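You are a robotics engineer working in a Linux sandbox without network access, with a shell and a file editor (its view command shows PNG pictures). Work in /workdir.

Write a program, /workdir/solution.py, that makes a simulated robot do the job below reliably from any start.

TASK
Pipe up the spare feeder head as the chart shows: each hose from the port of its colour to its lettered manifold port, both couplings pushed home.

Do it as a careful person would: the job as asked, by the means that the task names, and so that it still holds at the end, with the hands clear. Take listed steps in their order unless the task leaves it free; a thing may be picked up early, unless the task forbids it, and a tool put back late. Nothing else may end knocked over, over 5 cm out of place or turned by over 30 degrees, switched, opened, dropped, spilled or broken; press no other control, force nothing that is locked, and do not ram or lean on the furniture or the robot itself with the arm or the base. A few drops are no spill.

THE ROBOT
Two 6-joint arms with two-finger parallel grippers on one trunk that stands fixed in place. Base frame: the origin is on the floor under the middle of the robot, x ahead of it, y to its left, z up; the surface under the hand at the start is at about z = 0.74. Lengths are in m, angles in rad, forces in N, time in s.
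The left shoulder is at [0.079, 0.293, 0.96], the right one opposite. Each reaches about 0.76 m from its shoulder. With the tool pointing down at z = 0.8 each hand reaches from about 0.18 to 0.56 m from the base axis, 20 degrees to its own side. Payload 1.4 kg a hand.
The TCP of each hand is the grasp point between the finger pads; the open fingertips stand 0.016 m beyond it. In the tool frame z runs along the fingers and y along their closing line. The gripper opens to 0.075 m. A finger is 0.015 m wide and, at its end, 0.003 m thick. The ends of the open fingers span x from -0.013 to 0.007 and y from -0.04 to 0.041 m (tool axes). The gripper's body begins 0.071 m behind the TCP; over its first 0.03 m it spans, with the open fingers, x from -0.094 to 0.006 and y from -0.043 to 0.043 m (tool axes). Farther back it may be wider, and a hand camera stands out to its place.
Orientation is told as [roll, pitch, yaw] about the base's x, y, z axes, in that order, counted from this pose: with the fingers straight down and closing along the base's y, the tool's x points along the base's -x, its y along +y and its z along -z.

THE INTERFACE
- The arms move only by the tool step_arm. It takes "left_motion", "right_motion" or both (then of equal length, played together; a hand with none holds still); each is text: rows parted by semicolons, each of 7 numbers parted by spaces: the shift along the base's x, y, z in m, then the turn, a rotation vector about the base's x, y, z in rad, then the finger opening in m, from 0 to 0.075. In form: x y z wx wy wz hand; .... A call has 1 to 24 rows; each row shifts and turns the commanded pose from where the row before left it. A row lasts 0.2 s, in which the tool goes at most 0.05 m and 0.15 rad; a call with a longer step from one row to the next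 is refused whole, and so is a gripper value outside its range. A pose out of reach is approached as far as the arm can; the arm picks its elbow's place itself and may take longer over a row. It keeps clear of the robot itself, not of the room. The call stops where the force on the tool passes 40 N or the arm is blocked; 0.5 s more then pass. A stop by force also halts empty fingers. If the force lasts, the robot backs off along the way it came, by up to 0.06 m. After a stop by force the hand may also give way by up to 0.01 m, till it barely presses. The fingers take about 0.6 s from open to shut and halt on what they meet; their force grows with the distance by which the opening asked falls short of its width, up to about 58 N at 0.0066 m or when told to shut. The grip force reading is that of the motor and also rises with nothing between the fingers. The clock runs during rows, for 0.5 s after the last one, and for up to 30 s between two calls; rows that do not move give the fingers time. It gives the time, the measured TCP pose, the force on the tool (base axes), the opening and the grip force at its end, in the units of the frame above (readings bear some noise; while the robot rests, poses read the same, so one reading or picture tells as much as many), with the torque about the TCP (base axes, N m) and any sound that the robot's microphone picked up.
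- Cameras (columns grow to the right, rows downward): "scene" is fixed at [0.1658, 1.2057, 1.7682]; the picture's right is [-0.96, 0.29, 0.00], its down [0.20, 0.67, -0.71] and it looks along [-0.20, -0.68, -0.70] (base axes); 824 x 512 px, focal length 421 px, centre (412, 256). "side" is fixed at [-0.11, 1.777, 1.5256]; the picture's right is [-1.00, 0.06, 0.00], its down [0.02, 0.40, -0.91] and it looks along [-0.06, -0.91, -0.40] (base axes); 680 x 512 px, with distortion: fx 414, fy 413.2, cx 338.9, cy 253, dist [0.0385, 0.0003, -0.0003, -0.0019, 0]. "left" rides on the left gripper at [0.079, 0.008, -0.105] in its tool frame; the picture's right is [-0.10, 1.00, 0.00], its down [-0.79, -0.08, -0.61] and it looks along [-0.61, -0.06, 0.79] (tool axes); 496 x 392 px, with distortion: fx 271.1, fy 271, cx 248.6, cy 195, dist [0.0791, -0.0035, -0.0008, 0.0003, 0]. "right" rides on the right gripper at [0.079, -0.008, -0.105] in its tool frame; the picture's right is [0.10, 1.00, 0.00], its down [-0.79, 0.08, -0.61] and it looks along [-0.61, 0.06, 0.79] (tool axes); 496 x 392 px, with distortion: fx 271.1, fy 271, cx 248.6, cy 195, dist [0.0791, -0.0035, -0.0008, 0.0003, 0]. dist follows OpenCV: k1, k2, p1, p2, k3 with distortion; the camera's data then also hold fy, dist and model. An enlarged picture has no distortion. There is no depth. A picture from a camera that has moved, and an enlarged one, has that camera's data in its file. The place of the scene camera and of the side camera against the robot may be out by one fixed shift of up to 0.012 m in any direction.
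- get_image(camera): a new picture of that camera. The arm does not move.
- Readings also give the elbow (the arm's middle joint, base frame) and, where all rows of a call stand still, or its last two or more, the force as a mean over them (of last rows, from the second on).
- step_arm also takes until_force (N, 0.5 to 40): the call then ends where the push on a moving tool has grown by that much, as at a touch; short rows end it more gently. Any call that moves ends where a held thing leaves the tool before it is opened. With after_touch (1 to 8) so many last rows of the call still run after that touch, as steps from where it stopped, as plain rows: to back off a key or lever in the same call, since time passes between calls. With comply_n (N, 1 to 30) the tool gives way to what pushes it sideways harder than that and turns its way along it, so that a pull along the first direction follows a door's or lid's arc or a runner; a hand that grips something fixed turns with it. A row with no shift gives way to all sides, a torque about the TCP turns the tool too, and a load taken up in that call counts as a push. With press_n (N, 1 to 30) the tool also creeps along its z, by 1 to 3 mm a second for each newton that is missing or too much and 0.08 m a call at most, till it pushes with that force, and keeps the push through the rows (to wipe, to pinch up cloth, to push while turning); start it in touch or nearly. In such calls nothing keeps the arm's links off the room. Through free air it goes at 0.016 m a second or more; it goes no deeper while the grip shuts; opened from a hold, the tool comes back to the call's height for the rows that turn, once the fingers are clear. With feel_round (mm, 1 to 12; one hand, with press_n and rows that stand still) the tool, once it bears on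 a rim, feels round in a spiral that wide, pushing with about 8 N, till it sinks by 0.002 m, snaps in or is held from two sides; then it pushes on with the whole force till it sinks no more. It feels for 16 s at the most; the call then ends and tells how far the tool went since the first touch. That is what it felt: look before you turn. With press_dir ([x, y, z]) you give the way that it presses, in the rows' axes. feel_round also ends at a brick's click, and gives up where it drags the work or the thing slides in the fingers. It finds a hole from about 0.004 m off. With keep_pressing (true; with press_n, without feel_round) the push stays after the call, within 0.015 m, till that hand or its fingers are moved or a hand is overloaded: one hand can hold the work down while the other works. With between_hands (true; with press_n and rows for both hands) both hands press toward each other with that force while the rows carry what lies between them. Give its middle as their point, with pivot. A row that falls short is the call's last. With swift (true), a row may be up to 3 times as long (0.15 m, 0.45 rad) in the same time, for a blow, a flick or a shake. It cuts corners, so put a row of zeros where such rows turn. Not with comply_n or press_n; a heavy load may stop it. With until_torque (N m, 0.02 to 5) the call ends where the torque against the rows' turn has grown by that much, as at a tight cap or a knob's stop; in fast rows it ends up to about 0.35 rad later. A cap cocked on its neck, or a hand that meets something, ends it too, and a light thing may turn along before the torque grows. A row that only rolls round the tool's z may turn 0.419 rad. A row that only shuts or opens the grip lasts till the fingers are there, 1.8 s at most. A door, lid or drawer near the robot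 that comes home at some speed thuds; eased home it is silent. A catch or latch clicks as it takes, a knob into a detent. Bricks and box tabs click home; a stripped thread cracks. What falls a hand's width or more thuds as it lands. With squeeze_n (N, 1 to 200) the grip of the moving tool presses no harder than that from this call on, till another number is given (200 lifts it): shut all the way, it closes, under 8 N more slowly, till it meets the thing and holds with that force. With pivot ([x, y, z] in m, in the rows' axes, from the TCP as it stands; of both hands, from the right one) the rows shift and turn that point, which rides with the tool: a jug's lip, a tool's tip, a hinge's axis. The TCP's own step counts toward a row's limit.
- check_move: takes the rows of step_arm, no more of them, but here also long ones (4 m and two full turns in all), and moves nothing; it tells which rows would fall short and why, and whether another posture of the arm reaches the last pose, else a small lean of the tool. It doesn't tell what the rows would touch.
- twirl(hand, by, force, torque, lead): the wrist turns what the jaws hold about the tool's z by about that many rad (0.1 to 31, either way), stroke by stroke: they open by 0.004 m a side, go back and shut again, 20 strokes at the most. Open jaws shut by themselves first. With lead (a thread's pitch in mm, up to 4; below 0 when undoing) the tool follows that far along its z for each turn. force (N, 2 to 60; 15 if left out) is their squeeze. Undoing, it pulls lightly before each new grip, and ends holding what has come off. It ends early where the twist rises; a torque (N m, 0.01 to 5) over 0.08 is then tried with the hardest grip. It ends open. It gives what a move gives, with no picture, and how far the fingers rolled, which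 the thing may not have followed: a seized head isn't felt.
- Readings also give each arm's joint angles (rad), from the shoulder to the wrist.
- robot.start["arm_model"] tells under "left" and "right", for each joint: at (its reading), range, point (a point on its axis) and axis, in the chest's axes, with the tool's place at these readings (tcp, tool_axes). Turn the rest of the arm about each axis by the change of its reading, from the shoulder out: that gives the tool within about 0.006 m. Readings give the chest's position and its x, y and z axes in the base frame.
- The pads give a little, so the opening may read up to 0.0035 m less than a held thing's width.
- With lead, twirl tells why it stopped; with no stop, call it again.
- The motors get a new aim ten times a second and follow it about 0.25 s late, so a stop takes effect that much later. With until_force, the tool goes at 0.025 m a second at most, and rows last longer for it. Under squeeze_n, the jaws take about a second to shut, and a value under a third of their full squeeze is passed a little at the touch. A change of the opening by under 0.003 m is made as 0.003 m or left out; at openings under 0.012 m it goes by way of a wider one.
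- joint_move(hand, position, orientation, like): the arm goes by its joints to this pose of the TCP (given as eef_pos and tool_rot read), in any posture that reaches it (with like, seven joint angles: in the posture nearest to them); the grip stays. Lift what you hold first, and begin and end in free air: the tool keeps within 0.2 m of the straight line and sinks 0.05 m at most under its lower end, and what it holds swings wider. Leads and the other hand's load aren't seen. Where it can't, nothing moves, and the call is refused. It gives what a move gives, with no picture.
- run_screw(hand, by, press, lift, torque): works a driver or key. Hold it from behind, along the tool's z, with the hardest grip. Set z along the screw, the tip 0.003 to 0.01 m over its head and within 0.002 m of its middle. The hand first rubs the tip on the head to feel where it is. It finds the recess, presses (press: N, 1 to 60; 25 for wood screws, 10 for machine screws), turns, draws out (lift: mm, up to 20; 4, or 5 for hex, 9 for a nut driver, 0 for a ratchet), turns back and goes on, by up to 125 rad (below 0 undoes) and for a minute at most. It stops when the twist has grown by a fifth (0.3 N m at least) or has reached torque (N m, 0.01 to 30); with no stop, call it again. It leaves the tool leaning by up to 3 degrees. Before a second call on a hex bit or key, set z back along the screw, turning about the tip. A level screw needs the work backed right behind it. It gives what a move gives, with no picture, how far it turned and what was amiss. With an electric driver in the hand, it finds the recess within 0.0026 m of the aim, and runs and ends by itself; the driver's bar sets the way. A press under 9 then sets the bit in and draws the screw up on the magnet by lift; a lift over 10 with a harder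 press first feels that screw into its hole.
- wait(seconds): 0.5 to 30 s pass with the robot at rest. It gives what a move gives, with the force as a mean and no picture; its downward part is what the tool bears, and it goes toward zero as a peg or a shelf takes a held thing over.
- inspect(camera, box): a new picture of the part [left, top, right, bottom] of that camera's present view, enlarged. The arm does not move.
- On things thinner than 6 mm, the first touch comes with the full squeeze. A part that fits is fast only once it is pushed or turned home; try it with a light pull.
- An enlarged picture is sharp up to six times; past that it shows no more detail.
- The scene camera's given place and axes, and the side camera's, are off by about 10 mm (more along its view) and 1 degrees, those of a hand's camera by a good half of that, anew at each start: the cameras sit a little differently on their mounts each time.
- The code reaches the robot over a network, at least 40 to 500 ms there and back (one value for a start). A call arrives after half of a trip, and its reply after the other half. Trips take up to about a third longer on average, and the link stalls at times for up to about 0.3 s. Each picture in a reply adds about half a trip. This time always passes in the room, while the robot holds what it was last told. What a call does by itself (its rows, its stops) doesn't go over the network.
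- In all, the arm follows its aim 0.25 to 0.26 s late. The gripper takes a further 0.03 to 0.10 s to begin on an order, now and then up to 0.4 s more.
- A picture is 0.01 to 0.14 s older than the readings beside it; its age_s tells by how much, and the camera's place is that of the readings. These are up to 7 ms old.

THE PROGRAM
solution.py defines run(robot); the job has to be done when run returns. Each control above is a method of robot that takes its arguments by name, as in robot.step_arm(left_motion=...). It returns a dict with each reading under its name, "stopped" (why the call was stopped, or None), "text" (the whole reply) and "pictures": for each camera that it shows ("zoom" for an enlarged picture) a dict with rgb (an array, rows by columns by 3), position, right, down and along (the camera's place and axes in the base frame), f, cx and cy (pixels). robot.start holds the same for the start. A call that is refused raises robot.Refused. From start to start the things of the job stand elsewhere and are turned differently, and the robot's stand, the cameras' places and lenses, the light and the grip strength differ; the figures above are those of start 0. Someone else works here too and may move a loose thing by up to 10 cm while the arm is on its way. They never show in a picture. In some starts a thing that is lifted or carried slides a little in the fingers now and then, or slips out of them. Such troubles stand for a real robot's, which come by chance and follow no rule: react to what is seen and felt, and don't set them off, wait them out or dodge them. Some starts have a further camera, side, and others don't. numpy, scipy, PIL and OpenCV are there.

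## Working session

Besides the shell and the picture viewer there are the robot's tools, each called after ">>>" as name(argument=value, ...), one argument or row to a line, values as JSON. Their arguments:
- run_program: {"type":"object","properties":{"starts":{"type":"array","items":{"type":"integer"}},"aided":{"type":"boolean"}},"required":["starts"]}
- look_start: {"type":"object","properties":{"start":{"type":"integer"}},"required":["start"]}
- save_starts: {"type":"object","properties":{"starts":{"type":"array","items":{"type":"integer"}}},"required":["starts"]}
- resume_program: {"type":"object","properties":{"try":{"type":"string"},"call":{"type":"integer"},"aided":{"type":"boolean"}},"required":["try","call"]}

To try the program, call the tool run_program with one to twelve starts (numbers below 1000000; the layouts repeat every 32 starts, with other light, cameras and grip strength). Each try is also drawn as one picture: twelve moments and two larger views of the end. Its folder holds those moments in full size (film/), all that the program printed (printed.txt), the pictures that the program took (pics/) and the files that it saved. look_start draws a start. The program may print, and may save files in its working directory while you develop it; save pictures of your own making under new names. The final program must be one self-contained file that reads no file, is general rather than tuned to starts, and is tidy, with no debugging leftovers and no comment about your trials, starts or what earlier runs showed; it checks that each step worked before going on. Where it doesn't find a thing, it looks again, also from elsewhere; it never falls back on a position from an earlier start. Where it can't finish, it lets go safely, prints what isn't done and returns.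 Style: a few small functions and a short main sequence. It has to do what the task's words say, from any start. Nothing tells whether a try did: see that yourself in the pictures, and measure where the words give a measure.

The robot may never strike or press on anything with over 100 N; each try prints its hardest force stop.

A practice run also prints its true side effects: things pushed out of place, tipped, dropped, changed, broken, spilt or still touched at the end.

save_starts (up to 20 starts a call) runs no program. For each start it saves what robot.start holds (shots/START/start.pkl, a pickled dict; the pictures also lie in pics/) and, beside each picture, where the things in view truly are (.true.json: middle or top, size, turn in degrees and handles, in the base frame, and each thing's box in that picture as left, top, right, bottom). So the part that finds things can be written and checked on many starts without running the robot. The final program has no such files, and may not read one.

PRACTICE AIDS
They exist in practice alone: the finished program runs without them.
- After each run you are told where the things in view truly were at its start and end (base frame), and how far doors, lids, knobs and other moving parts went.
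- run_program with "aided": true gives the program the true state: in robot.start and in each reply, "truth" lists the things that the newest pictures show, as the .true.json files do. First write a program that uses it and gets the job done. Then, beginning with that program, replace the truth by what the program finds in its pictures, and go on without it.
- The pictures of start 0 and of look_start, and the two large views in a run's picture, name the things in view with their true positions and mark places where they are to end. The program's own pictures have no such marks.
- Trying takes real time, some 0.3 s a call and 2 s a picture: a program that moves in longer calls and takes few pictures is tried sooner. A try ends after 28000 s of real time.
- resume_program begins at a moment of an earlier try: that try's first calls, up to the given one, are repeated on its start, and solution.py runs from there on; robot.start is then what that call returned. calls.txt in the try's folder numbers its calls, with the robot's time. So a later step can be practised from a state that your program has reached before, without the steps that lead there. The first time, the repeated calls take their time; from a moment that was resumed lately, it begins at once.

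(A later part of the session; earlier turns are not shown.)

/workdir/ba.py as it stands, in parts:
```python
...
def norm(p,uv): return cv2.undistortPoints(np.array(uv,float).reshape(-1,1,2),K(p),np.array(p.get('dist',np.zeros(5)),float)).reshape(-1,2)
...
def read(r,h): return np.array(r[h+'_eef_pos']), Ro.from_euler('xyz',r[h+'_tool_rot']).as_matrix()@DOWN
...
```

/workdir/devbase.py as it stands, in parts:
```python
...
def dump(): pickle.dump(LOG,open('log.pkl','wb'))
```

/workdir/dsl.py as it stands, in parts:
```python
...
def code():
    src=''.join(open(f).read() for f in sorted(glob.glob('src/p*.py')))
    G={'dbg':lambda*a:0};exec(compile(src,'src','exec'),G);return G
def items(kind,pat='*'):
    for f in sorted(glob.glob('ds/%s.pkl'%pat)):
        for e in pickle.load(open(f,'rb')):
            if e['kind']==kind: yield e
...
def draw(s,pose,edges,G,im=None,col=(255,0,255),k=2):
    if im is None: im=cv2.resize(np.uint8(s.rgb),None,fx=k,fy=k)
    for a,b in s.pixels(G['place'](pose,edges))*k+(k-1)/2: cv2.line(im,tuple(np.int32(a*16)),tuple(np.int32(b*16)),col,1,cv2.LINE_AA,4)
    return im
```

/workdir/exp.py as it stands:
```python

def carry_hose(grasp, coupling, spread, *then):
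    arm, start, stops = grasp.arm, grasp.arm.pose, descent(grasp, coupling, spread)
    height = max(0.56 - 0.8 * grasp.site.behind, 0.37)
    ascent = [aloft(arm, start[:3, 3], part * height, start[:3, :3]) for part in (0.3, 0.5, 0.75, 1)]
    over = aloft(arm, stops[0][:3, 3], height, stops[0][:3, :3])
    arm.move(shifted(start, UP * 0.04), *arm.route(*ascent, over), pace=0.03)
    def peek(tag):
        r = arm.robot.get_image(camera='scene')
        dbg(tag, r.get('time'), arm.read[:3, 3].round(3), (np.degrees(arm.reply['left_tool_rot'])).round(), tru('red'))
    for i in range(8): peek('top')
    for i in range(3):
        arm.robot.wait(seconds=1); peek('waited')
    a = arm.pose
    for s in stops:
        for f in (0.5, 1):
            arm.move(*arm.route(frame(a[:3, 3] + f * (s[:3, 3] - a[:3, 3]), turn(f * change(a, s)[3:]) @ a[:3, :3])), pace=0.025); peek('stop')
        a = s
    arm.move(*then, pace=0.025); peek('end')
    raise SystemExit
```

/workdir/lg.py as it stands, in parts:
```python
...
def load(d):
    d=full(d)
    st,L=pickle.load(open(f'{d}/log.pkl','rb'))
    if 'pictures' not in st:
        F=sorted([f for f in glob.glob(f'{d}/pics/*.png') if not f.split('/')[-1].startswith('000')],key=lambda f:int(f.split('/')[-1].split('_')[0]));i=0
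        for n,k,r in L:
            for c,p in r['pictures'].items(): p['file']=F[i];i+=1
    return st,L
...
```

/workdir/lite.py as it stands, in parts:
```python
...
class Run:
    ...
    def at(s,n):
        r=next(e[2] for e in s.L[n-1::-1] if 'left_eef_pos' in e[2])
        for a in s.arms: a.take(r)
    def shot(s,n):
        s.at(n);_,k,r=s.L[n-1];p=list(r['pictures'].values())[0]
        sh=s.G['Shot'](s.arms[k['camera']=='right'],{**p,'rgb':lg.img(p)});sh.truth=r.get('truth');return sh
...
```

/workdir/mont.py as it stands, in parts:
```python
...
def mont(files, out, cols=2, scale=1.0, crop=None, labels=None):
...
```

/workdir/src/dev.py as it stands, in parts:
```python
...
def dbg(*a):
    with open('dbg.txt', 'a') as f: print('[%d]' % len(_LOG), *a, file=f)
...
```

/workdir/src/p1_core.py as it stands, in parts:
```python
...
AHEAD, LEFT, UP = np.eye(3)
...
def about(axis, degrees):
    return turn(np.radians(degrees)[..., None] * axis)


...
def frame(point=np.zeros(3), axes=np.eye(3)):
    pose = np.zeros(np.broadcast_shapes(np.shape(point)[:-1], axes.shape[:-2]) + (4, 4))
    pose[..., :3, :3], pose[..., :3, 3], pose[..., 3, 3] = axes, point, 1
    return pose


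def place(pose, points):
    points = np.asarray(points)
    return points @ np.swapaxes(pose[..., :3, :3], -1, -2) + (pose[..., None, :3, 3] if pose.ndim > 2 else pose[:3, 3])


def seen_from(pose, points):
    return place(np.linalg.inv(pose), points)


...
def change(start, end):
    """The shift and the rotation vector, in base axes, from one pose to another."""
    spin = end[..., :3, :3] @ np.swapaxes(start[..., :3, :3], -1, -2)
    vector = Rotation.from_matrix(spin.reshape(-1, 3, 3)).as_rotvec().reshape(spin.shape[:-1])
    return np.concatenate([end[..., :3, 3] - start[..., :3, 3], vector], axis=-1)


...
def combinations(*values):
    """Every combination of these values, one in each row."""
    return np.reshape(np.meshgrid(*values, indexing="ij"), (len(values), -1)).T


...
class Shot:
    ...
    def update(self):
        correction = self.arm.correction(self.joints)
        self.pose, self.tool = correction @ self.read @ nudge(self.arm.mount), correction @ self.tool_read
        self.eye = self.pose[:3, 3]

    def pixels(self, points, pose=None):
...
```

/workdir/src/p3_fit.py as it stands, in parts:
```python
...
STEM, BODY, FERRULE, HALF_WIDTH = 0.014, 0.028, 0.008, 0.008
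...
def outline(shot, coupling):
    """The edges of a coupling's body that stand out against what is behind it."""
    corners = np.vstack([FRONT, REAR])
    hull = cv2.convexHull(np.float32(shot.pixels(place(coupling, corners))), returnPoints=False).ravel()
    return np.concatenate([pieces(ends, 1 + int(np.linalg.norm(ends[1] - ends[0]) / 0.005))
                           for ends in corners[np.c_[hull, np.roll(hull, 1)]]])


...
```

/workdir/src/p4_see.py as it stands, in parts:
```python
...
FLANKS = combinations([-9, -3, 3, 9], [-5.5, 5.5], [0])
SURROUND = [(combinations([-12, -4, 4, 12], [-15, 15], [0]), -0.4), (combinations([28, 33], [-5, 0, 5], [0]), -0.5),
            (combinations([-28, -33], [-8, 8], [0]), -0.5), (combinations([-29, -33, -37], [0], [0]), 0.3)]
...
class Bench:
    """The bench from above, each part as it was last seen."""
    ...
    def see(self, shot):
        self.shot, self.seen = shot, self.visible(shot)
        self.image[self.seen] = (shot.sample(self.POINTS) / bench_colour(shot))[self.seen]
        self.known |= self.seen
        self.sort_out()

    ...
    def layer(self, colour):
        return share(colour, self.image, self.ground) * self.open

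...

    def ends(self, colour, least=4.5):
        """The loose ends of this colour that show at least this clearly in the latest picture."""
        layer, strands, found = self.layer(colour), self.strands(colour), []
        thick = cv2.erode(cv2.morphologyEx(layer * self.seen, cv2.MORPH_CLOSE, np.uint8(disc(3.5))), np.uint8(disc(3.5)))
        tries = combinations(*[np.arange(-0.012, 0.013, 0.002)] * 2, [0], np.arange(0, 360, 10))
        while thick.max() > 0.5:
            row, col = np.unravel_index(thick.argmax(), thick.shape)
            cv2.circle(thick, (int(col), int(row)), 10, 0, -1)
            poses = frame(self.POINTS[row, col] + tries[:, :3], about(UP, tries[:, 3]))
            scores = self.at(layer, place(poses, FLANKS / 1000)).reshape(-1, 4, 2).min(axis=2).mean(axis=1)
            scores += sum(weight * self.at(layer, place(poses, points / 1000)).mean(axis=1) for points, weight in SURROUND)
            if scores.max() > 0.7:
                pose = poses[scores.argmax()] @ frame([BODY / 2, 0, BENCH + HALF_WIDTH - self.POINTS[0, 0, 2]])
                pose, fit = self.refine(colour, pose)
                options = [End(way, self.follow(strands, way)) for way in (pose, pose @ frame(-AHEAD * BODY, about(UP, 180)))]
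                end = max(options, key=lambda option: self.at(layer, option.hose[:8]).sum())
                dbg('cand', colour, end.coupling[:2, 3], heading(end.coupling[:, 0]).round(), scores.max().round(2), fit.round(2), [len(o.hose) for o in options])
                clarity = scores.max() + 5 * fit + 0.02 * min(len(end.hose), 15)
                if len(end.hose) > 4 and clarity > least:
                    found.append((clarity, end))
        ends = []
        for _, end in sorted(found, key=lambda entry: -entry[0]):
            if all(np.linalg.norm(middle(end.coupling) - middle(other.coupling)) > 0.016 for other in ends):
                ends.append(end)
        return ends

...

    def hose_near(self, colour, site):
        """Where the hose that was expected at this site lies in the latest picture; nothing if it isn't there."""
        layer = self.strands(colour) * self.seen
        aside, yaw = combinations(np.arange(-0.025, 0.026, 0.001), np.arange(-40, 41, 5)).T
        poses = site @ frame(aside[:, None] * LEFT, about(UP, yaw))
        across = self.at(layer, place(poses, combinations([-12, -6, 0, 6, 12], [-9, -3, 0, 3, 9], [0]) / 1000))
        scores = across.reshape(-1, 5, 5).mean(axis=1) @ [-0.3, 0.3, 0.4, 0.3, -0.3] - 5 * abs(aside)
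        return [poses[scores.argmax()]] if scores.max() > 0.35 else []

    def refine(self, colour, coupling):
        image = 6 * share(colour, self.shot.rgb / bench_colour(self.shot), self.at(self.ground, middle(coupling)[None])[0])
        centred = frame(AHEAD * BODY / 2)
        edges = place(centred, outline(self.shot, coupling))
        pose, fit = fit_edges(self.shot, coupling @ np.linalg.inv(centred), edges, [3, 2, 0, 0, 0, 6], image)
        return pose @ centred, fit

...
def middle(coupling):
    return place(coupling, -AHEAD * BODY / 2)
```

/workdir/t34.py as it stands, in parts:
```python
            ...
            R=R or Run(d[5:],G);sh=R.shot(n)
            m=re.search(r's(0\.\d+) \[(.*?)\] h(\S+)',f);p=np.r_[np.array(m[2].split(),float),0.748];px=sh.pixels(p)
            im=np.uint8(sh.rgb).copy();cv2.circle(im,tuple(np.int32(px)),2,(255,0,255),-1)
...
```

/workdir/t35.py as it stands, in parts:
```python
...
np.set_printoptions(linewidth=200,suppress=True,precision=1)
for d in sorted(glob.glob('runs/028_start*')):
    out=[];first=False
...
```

```bash
cd /workdir && : > exp.py && python - <<'E'
import re
def sub(f,a,b):
    s=open(f).read(); assert a in s,(f,a); open(f,'w').write(s.replace(a,b,1))
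f='src/p4_see.py'
sub(f,'''    def ends(self, colour, least=4.5):
        """The loose ends of this colour that show at least this clearly in the latest picture."""
''','''    def likeness(self, layer, middles):
        """How much it looks as if a coupling lay with its middle at each of these poses."""
        flanks = self.at(layer, place(middles, FLANKS / 1000)).reshape(-1, 4, 2).min(axis=2).mean(axis=1)
        return flanks + sum(weight * self.at(layer, place(middles, points / 1000)).mean(axis=1) for points, weight in SURROUND)

    def ends(self, colour):
        """The loose ends of this colour that show clearly in the latest picture."""
''')
sub(f,'''            scores = self.at(layer, place(poses, FLANKS / 1000)).reshape(-1, 4, 2).min(axis=2).mean(axis=1)
            scores += sum(weight * self.at(layer, place(poses, points / 1000)).mean(axis=1) for points, weight in SURROUND)
''','''            scores = self.likeness(layer, poses)
''')
sub(f,"clarity > least:","clarity > 4.5:")
sub(f,'''    def hose_near(self''','''    def coupling_near(self, colour, coupling):
        """Where the coupling that was expected at this pose lies in the latest picture; nothing if it isn't there."""
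        tries = combinations(*[np.arange(-0.024, 0.025, 0.002)] * 2, [0], np.arange(-30, 31, 10))
        poses = coupling @ frame(tries[:, :3] - AHEAD * BODY / 2, about(UP, tries[:, 3]))
        scores = self.likeness(self.layer(colour) * self.seen, poses) - np.linalg.norm(tries * [8, 8, 0, 0.005], axis=1)
        pose, fit = max((self.refine(colour, poses[scores.argmax()] @ frame(AHEAD * (BODY / 2 + x))) for x in (-0.007, 0, 0.007)),
                        key=lambda found: found[1])
        dbg('near', scores.max().round(2), fit.round(2), (change(coupling, pose) * [1000, 1000, 0, 0, 0, 57])[[0, 1, 5]].round())
        return [pose] if scores.max() > 0.3 and fit > 0.35 else []

    def hose_near(self''')
E
cat > t36.py <<'E'
from lite import *
import sys,glob,time
G=dsl.code();out=[];G['dbg']=lambda *a:out.append(a);globals().update({k:v for k,v in G.items() if k[0]!='_' and k not in('run',)})
I=[];Lb=[]
def site(r):
    m=re.search(r's(0\.\d+) \[(.*?)\] h(\S+)',r)
    return float(m[1]),frame(np.r_[np.array(m[2].split(),float),0.748],about(UP,float(m[3])))@frame(AHEAD*.0285)
for st in sys.argv[2:]:
    R=Run('028_start'+st,G);pl=set()
    for j,(n,k,r) in enumerate(R.ev):
        if k=='find': f=r
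        if k=='close' and 's0.025' in f:
            sh=R.shot(n);b=Bench(R.head);b.see(sh);col=f.split()[0];prior=site(f)[1]
            out.clear();t=time.time();res=b.coupling_near(col,prior);t=time.time()-t
            old=None if 'None' in r else site(r)[1]
            d=(np.r_[seen_from(old,res[0][:3,3])[:2]*1000,np.degrees(change(old,res[0])[5])]).round() if res and old is not None else None
            odd=d is None or np.abs(d[:2]).max()>2.5 or abs(d[2])>6
            print(st,n,col,*out[0][1:],d,'%.1fs'%t,'<<<' if odd else '')
            if odd:
                im=cv2.resize(np.uint8(sh.rgb),None,fx=4,fy=4,interpolation=cv2.INTER_CUBIC)
                if old is not None: dsl.draw(sh,old,outline(sh,old),G,im,(0,0,0),4)
                if res: dsl.draw(sh,res[0],outline(sh,res[0]),G,im,(255,0,255),4)
                I.append(cv2.getRectSubPix(im,(240,280),tuple(map(float,4*sh.pixels(middle(prior)))))[::-1,::-1].copy());Lb.append('%s:%d'%(st,n))
pickle.dump((I,Lb),open('/tmp/I%s.pkl'%sys.argv[1],'wb'))
E
(python t36.py a 0 1 3 7 8 14 > /tmp/a.txt 2>&1 &  python t36.py b 15 18 19 22 26 30 > /tmp/b.txt 2>&1; wait); cat /tmp/a.txt /tmp/b.txt | grep '<<<'; cat /tmp/a.txt /tmp/b.txt | wc -l; tail -3 /tmp/a.txt; python - <<'E'
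import pickle;from mont import mont
a,b=[pickle.load(open('/tmp/I%s.pkl'%x,'rb')) for x in 'ab'];mont(a[0]+b[0],'v/a.png',8,0.8,labels=a[1]+b[1])
E
```

```text
1 211 white 1.19 0.59 [ 3.  1. -2.] None 0.3s <<<
1 215 white 1.17 0.6 [ 4.  2. -0.] None 0.3s <<<
1 415 blue 1.22 0.75 [ 2. -4.  3.] None 0.2s <<<
3 142 red 0.92 0.67 [  3.  -2. -10.] [ 3.  2. 16.] 0.3s <<<
3 488 white 0.87 0.59 [ 0. -1. -5.] None 0.2s <<<
7 98 red 0.21 0.31 [ -8.   6. -14.] None 0.2s <<<
7 374 blue 1.25 0.76 [ 2. -0.  0.] [-3. -1. -5.] 0.3s <<<
8 377 yellow -0.0 0.0 [-4. -6.  0.] None 0.3s <<<
8 434 yellow 1.02 0.7 [ 5. -8. -2.] [-6. -1. -4.] 0.2s <<<
8 539 blue 1.28 0.78 [-1.  2.  3.] [-3.  1.  1.] 0.2s <<<
14 138 white 1.21 0.62 [ 0.  2. -4.] [-12.  -1. -17.] 0.3s <<<
14 158 white 1.18 0.63 [ 4. -4. -3.] [ 2. -2. -9.] 0.4s <<<
14 403 green 0.27 0.49 [-0. -5. -9.] None 0.5s <<<
18 180 white 1.22 0.73 [ 0. -8.  3.] [0. 2. 9.] 0.3s <<<
19 424 blue 0.69 0.59 [7. 3. 1.] None 0.3s <<<
19 450 blue 0.82 0.6 [ 6. -1. -2.] None 0.3s <<<
22 243 white 0.85 0.56 [-3. -9. -5.] None 0.2s <<<
22 273 white 1.2 0.56 [-1. -3. -1.] None 0.3s <<<
22 277 white 1.18 0.57 [-2. -3. -4.] None 0.3s <<<
22 321 yellow 1.24 0.76 [ 2.  0. -0.] [-4.  0.  2.] 0.2s <<<
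26 370 blue 1.24 0.77 [ 0.  2. -2.] [-4. -1. -3.] 0.3s <<<
26 399 blue 1.26 0.77 [-1. -1.  0.] [-4.  0.  3.] 0.3s <<<
26 414 blue 1.26 0.76 [ 2. -3.  2.] [-1.  1.  8.] 0.3s <<<
30 141 red 1.25 0.78 [4. 0. 1.] [-3.  0. -0.] 0.3s <<<
30 327 yellow 1.07 0.76 [2. 7. 0.] [ 0. -2. -7.] 0.3s <<<
219
14 621 red 1.22 0.78 [-1. -7.  2.] [-0.  1.  4.] 0.2s 
14 642 red 1.16 0.77 [ 4. -6.  4.] [-0.  0. -0.] 0.2s 
14 663 red 1.23 0.77 [ 7. -0.  0.] [ 1.  0. -1.] 0.3s 
```

View /workdir/v/a.png

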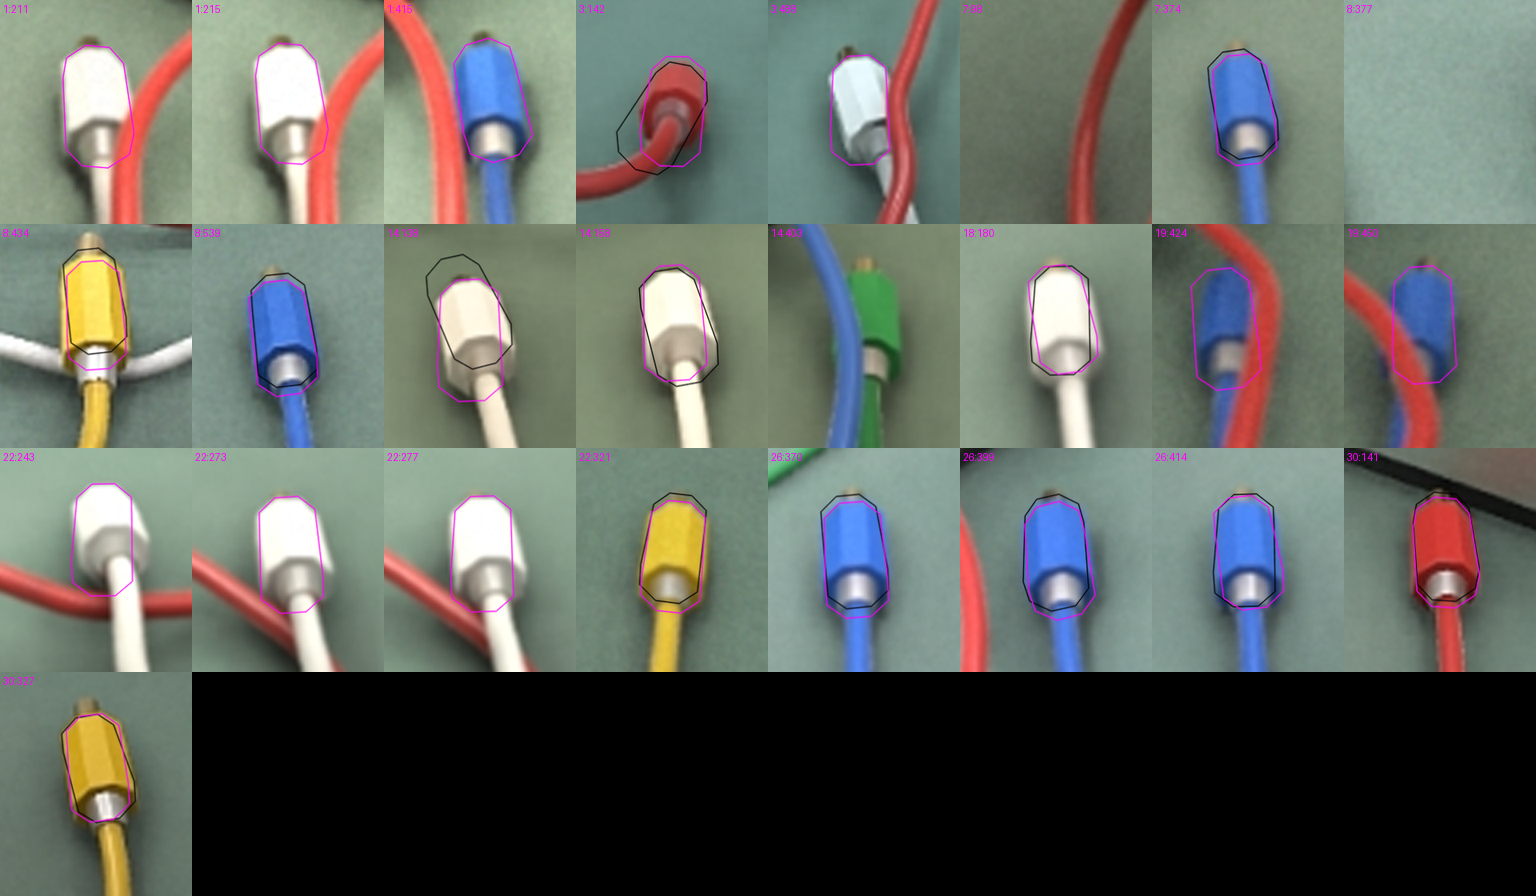

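```bash
cd /workdir && wc -l src/*.py && cat src/p1_core.py
```

```text
   58 src/dev.py
  262 src/p1_core.py
  273 src/p2_head.py
   79 src/p3_fit.py
  179 src/p4_see.py
  194 src/p5_grasp.py
  370 src/p6_job.py
 1415 total
"""Pipe up the feeder head: five hoses, each from its coloured port to its lettered port."""
from collections import namedtuple
from copy import copy

import cv2
import numpy as np
from scipy.ndimage import gaussian_filter1d, map_coordinates
from scipy.optimize import least_squares
from scipy.spatial.transform import Rotation

BENCH = 0.74
AHEAD, LEFT, UP = np.eye(3)
FINGERS_DOWN = np.diag([-1.0, 1.0, -1.0])


class Failure(Exception):
    """The job can't go on."""


# ---------------------------------------------------------------- geometry (of single poses or arrays of them)

def turn(vector):
    vector = np.asarray(vector, float)
    return Rotation.from_rotvec(vector.reshape(-1, 3)).as_matrix().reshape(*vector.shape, 3)


def about(axis, degrees):
    return turn(np.radians(degrees)[..., None] * axis)


def unit(vector):
    return vector / np.linalg.norm(vector, axis=-1, keepdims=True)


def frame(point=np.zeros(3), axes=np.eye(3)):
    pose = np.zeros(np.broadcast_shapes(np.shape(point)[:-1], axes.shape[:-2]) + (4, 4))
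    pose[..., :3, :3], pose[..., :3, 3], pose[..., 3, 3] = axes, point, 1
    return pose


def place(pose, points):
    points = np.asarray(points)
    return points @ np.swapaxes(pose[..., :3, :3], -1, -2) + (pose[..., None, :3, 3] if pose.ndim > 2 else pose[:3, 3])


def seen_from(pose, points):
    return place(np.linalg.inv(pose), points)


def nudge(six):
    """The pose for a shift and a rotation vector."""
    return frame(six[:3], turn(six[3:6]))


def change(start, end):
    """The shift and the rotation vector, in base axes, from one pose to another."""
    spin = end[..., :3, :3] @ np.swapaxes(start[..., :3, :3], -1, -2)
    vector = Rotation.from_matrix(spin.reshape(-1, 3, 3)).as_rotvec().reshape(spin.shape[:-1])
    return np.concatenate([end[..., :3, 3] - start[..., :3, 3], vector], axis=-1)


def rows_for(six, pace):
    count = int(max(np.linalg.norm(six[:3]) / pace, np.linalg.norm(six[3:]) / 0.14)) + 1
    return [six / count] * count


def shifted(pose, by):
    return frame(by) @ pose


def heading(vector):
    return np.degrees(np.arctan2(vector[..., 1], vector[..., 0]))


def hand_axes(yaw, tilt):
    """Fingers down, leant forward by tilt, then turned about the vertical by yaw (degrees)."""
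    return about(UP, yaw) @ about(-LEFT, tilt) @ FINGERS_DOWN


def combinations(*values):
    """Every combination of these values, one in each row."""
    return np.reshape(np.meshgrid(*values, indexing="ij"), (len(values), -1)).T


def grid(us, vs):
    """Points (u, v, 0), with u along the rows and v along the columns."""
    return combinations(us, vs, [0]).reshape(len(us), len(vs), 3)


# ---------------------------------------------------------------- arms and cameras

WIDE = 0.075
CAMERA = np.array([0.079, 0, -0.105])
SAFE_HEIGHT = 0.89


class Arm:
    """One arm. Poses are true ones: the calibrated joint offsets are applied to the readings."""
    JOINTS = [0, 1, 3, 4, 5, 6]

    def __init__(self, robot, side):
        self.robot, self.side, self.sign = robot, side, 1 if side == "left" else -1
        model, chest = robot.start["arm_model"][side], np.array(robot.start["chest position"])
        self.rest, limits, points, axes = (
            np.array(model[key])[self.JOINTS] for key in ("at", "range", "point", "axis"))
        self.points, self.axes = points + chest, unit(axes)
        self.low, self.high = np.maximum(limits[:, 0] + 0.06, [-9, -9, 0.5, -9, -9, -9]), limits[:, 1] - 0.06
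        self.tool = frame(chest + model["tcp"], Rotation.from_matrix(np.transpose(model["tool_axes"])).as_matrix())
        self.offsets, self.mount, self.play_angle = np.zeros(6), np.zeros(6), 0.0
        self.grip, self.tint, self.shot = WIDE, None, None
        self.take(robot.start)

    def take(self, reply):
        self.reply = reply
        self.joints = np.array(reply[self.side + "_joint angles"])[self.JOINTS]
        self.read = frame(reply[self.side + "_eef_pos"],
                          Rotation.from_euler("xyz", reply[self.side + "_tool_rot"]).as_matrix() @ FINGERS_DOWN)
        self.width = reply[self.side + "_width"]
        self.force = np.array(reply[self.side + "_force"])

    def chain(self, joints):
        """The tool's pose, and a point on each joint's axis with that axis."""
        spins = turn(self.axes * (joints - self.rest)[..., None])
        links = frame(self.points - (spins @ self.points[..., None])[..., 0], spins)
        for i in range(1, 6):
            links[..., i, :, :] = links[..., i - 1, :, :] @ links[..., i, :, :]
        points, axes = ((links[..., :3, :3] @ rest[..., None])[..., 0] for rest in (self.points, self.axes))
        return links[..., 5, :, :] @ self.tool, points + links[..., :3, 3], axes

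    def correction(self, joints):
        """What takes a pose as read at these joint angles to the true one."""
        read, points, axes = self.chain(joints)
        weight = np.cross(place(read, [-0.035, 0, -0.13]) - points[4], -UP) @ axes[4]
        slack = np.eye(6)[4] * self.play_angle * np.tanh(weight / 0.004)
        return self.chain(joints + self.offsets + slack)[0] @ np.linalg.inv(read)

    @property
    def pose(self):
        return self.correction(self.joints) @ self.read

    def solve(self, poses, lever=0.2):
        """The joint readings that come nearest to these poses, and whether they reach them."""
        joints = np.zeros(poses.shape[:-2] + (6,)) + [0, 0.6, 1.5, 0.8, 1.57, 0]
        joints[..., 0] = np.radians(heading(poses[..., :3, 3] - self.points[0])) * self.axes[0, 2]
        weights = np.repeat([1, lever], 3)
        for _ in range(25):
            now, points, axes = self.chain(joints + self.offsets)
            miss = change(now, poses) * weights
            slopes = np.concatenate([np.cross(axes, now[..., None, :3, 3] - points), axes], axis=-1) * weights
            pull = (slopes @ miss[..., None])[..., 0]
            free = np.where(pull > 0, joints < self.high, joints > self.low)[..., None]
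            normal = slopes * free @ np.swapaxes(slopes * free, -1, -2) + 3e-4 * np.eye(6)
            step = np.linalg.solve(normal, pull[..., None] * free)[..., 0]
            step /= np.maximum(1, np.abs(step).max(axis=-1, keepdims=True) / 0.5)
            joints = np.clip(joints + step, self.low, self.high)
        return joints, np.linalg.norm(miss, axis=-1) < 0.0005

    def reaches(self, poses):
        return self.solve(poses)[1]

    def nearest(self, pose):
        """This pose, or the nearest that the arm can take."""
        return self.chain(self.solve(pose, lever=0.05)[0] + self.offsets)[0]

    def play(self, rows, **options):
        """Run rows of a shift and a turn each. False if they were stopped."""
        for first in range(0, len(rows), 24):
            text = ";".join(" ".join("%.5f" % v for v in (*row, self.grip)) for row in rows[first:first + 24])
            self.take(self.robot.step_arm(**{self.side + "_motion": text}, **options))
            if self.reply["stopped"]:
                return False
        return True

    def move(self, *poses, pace=0.045):
        """Go through these poses in straight lines, at pace metres a row, and ease into the last."""
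        rows, last = [], self.read
        for pose, joints in zip(poses, self.solve(np.array(poses))[0]):
            goal = np.linalg.inv(self.correction(joints)) @ pose
            rows += rows_for(change(last, goal), pace)
            last = goal
        return self.play(rows[:-1] + [rows[-1] * part for part in (0.55, 0.27, 0.12, 0.06, 0)])

    def route(self, *stops):
        """Poses that lead the joints evenly through these stops, or as near to them as they can come."""
        path = np.vstack([self.joints, self.solve(np.array(stops), lever=0.05)[0]])
        legs = [np.linspace(a, b, int(np.abs(b - a).max() / 0.27) + 2)[1:] for a, b in zip(path, path[1:])]
        return list(self.chain(np.vstack(legs) + self.offsets)[0])

    def travel(self, pose, *then):
        """Go to this pose by way of the free air over the bench, then through the others."""
        ends = [shifted(end, UP * max(0, SAFE_HEIGHT - end[2, 3])) for end in (self.pose, pose)]
        near = np.linalg.norm(change(*ends)[:2]) < 0.04 and np.linalg.norm(change(*ends)[3:]) < 0.35
        return self.move(*self.route(*([] if near else ends), pose), *then)

    def set_grip(self, width, **options):
        self.grip = width
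        self.play([np.zeros(6)] * 2, **options)

    def park(self):
        home = frame([0.22, 0.48 * self.sign, 1.0], hand_axes(40 * self.sign, 6))
        if np.linalg.norm(change(self.pose, home)[:3]) > 0.03:
            self.travel(home)

    def look(self, box=None):
        if box is not None:
            return Shot(self, self.robot.inspect(camera=self.side, box=box)["pictures"]["zoom"])
        self.shot = Shot(self, self.robot.get_image(camera=self.side)["pictures"][self.side])
        return self.shot

    def zoom(self, point, half):
        """An enlarged picture round this point, half pixels to each side."""
        spot = self.shot.pixels(place(self.shot.tool, seen_from(self.pose, point)))
        half = np.array([half, 0.8 * half])
        spot = np.clip(spot, half, self.shot.rgb.shape[1::-1] - half)
        return self.look([int(v) for v in (*spot - half, *spot + half)])


class Shot:
    """A picture of a hand camera."""

    def __init__(self, arm, picture):
        self.arm, self.joints, self.tool_read, self.width = arm, arm.joints, arm.read, arm.width
        self.rgb = picture["rgb"].astype(np.float32)
        self.focal = np.array([picture["f"], picture.get("fy", picture["f"])])
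        self.centre = np.array([picture["cx"], picture["cy"]])
        self.dist = np.array(picture.get("dist", np.zeros(5)), float)
        axes = np.transpose([picture["right"], picture["down"], picture["along"]])
        self.read = frame(picture["position"], Rotation.from_matrix(axes).as_matrix())
        self.update()

    def update(self):
        correction = self.arm.correction(self.joints)
        self.pose, self.tool = correction @ self.read @ nudge(self.arm.mount), correction @ self.tool_read
        self.eye = self.pose[:3, 3]

    def pixels(self, points, pose=None):
        local = seen_from(self.pose if pose is None else pose, points)
        depth = np.maximum(local[..., 2], 1e-3)
        x, y = local[..., 0] / depth, local[..., 1] / depth
        k1, k2, p1, p2, k3 = self.dist
        r2 = np.minimum(x * x + y * y, 4)
        gain = 1 + r2 * (k1 + r2 * (k2 + r2 * k3))
        return np.stack([x * gain + 2 * p1 * x * y + p2 * (r2 + 2 * x * x),
                         y * gain + 2 * p2 * x * y + p1 * (r2 + 2 * y * y)], -1) * self.focal + self.centre

    def on_level(self, pixels, height):
        """Where the rays of these pixels meet a level plane."""
        flat = (np.reshape(pixels, (-1, 1, 2)) - self.centre) / self.focal
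        flat = cv2.undistortPoints(flat, np.eye(3), self.dist).reshape(-1, 2)
        rays = np.c_[flat, np.ones(len(flat))] @ self.pose[:3, :3].T
        return self.eye + rays * (height - self.eye[2]) / rays[:, 2:]

    def sample(self, points, image=None):
        """The image's values where a grid of points shows; zero outside it."""
        return cv2.remap(self.rgb if image is None else image, np.float32(self.pixels(points)), None, cv2.INTER_LINEAR)


def view_of(target, distance, yaw, tilt, roll=0):
    """A pose from which the target shows in the open part of the picture, clear of the fingers."""
    axes = hand_axes(yaw, tilt) @ about(UP, roll)
    return frame(target - axes @ (np.array([-0.33, 0, 0.94]) * distance + CAMERA), axes)
```

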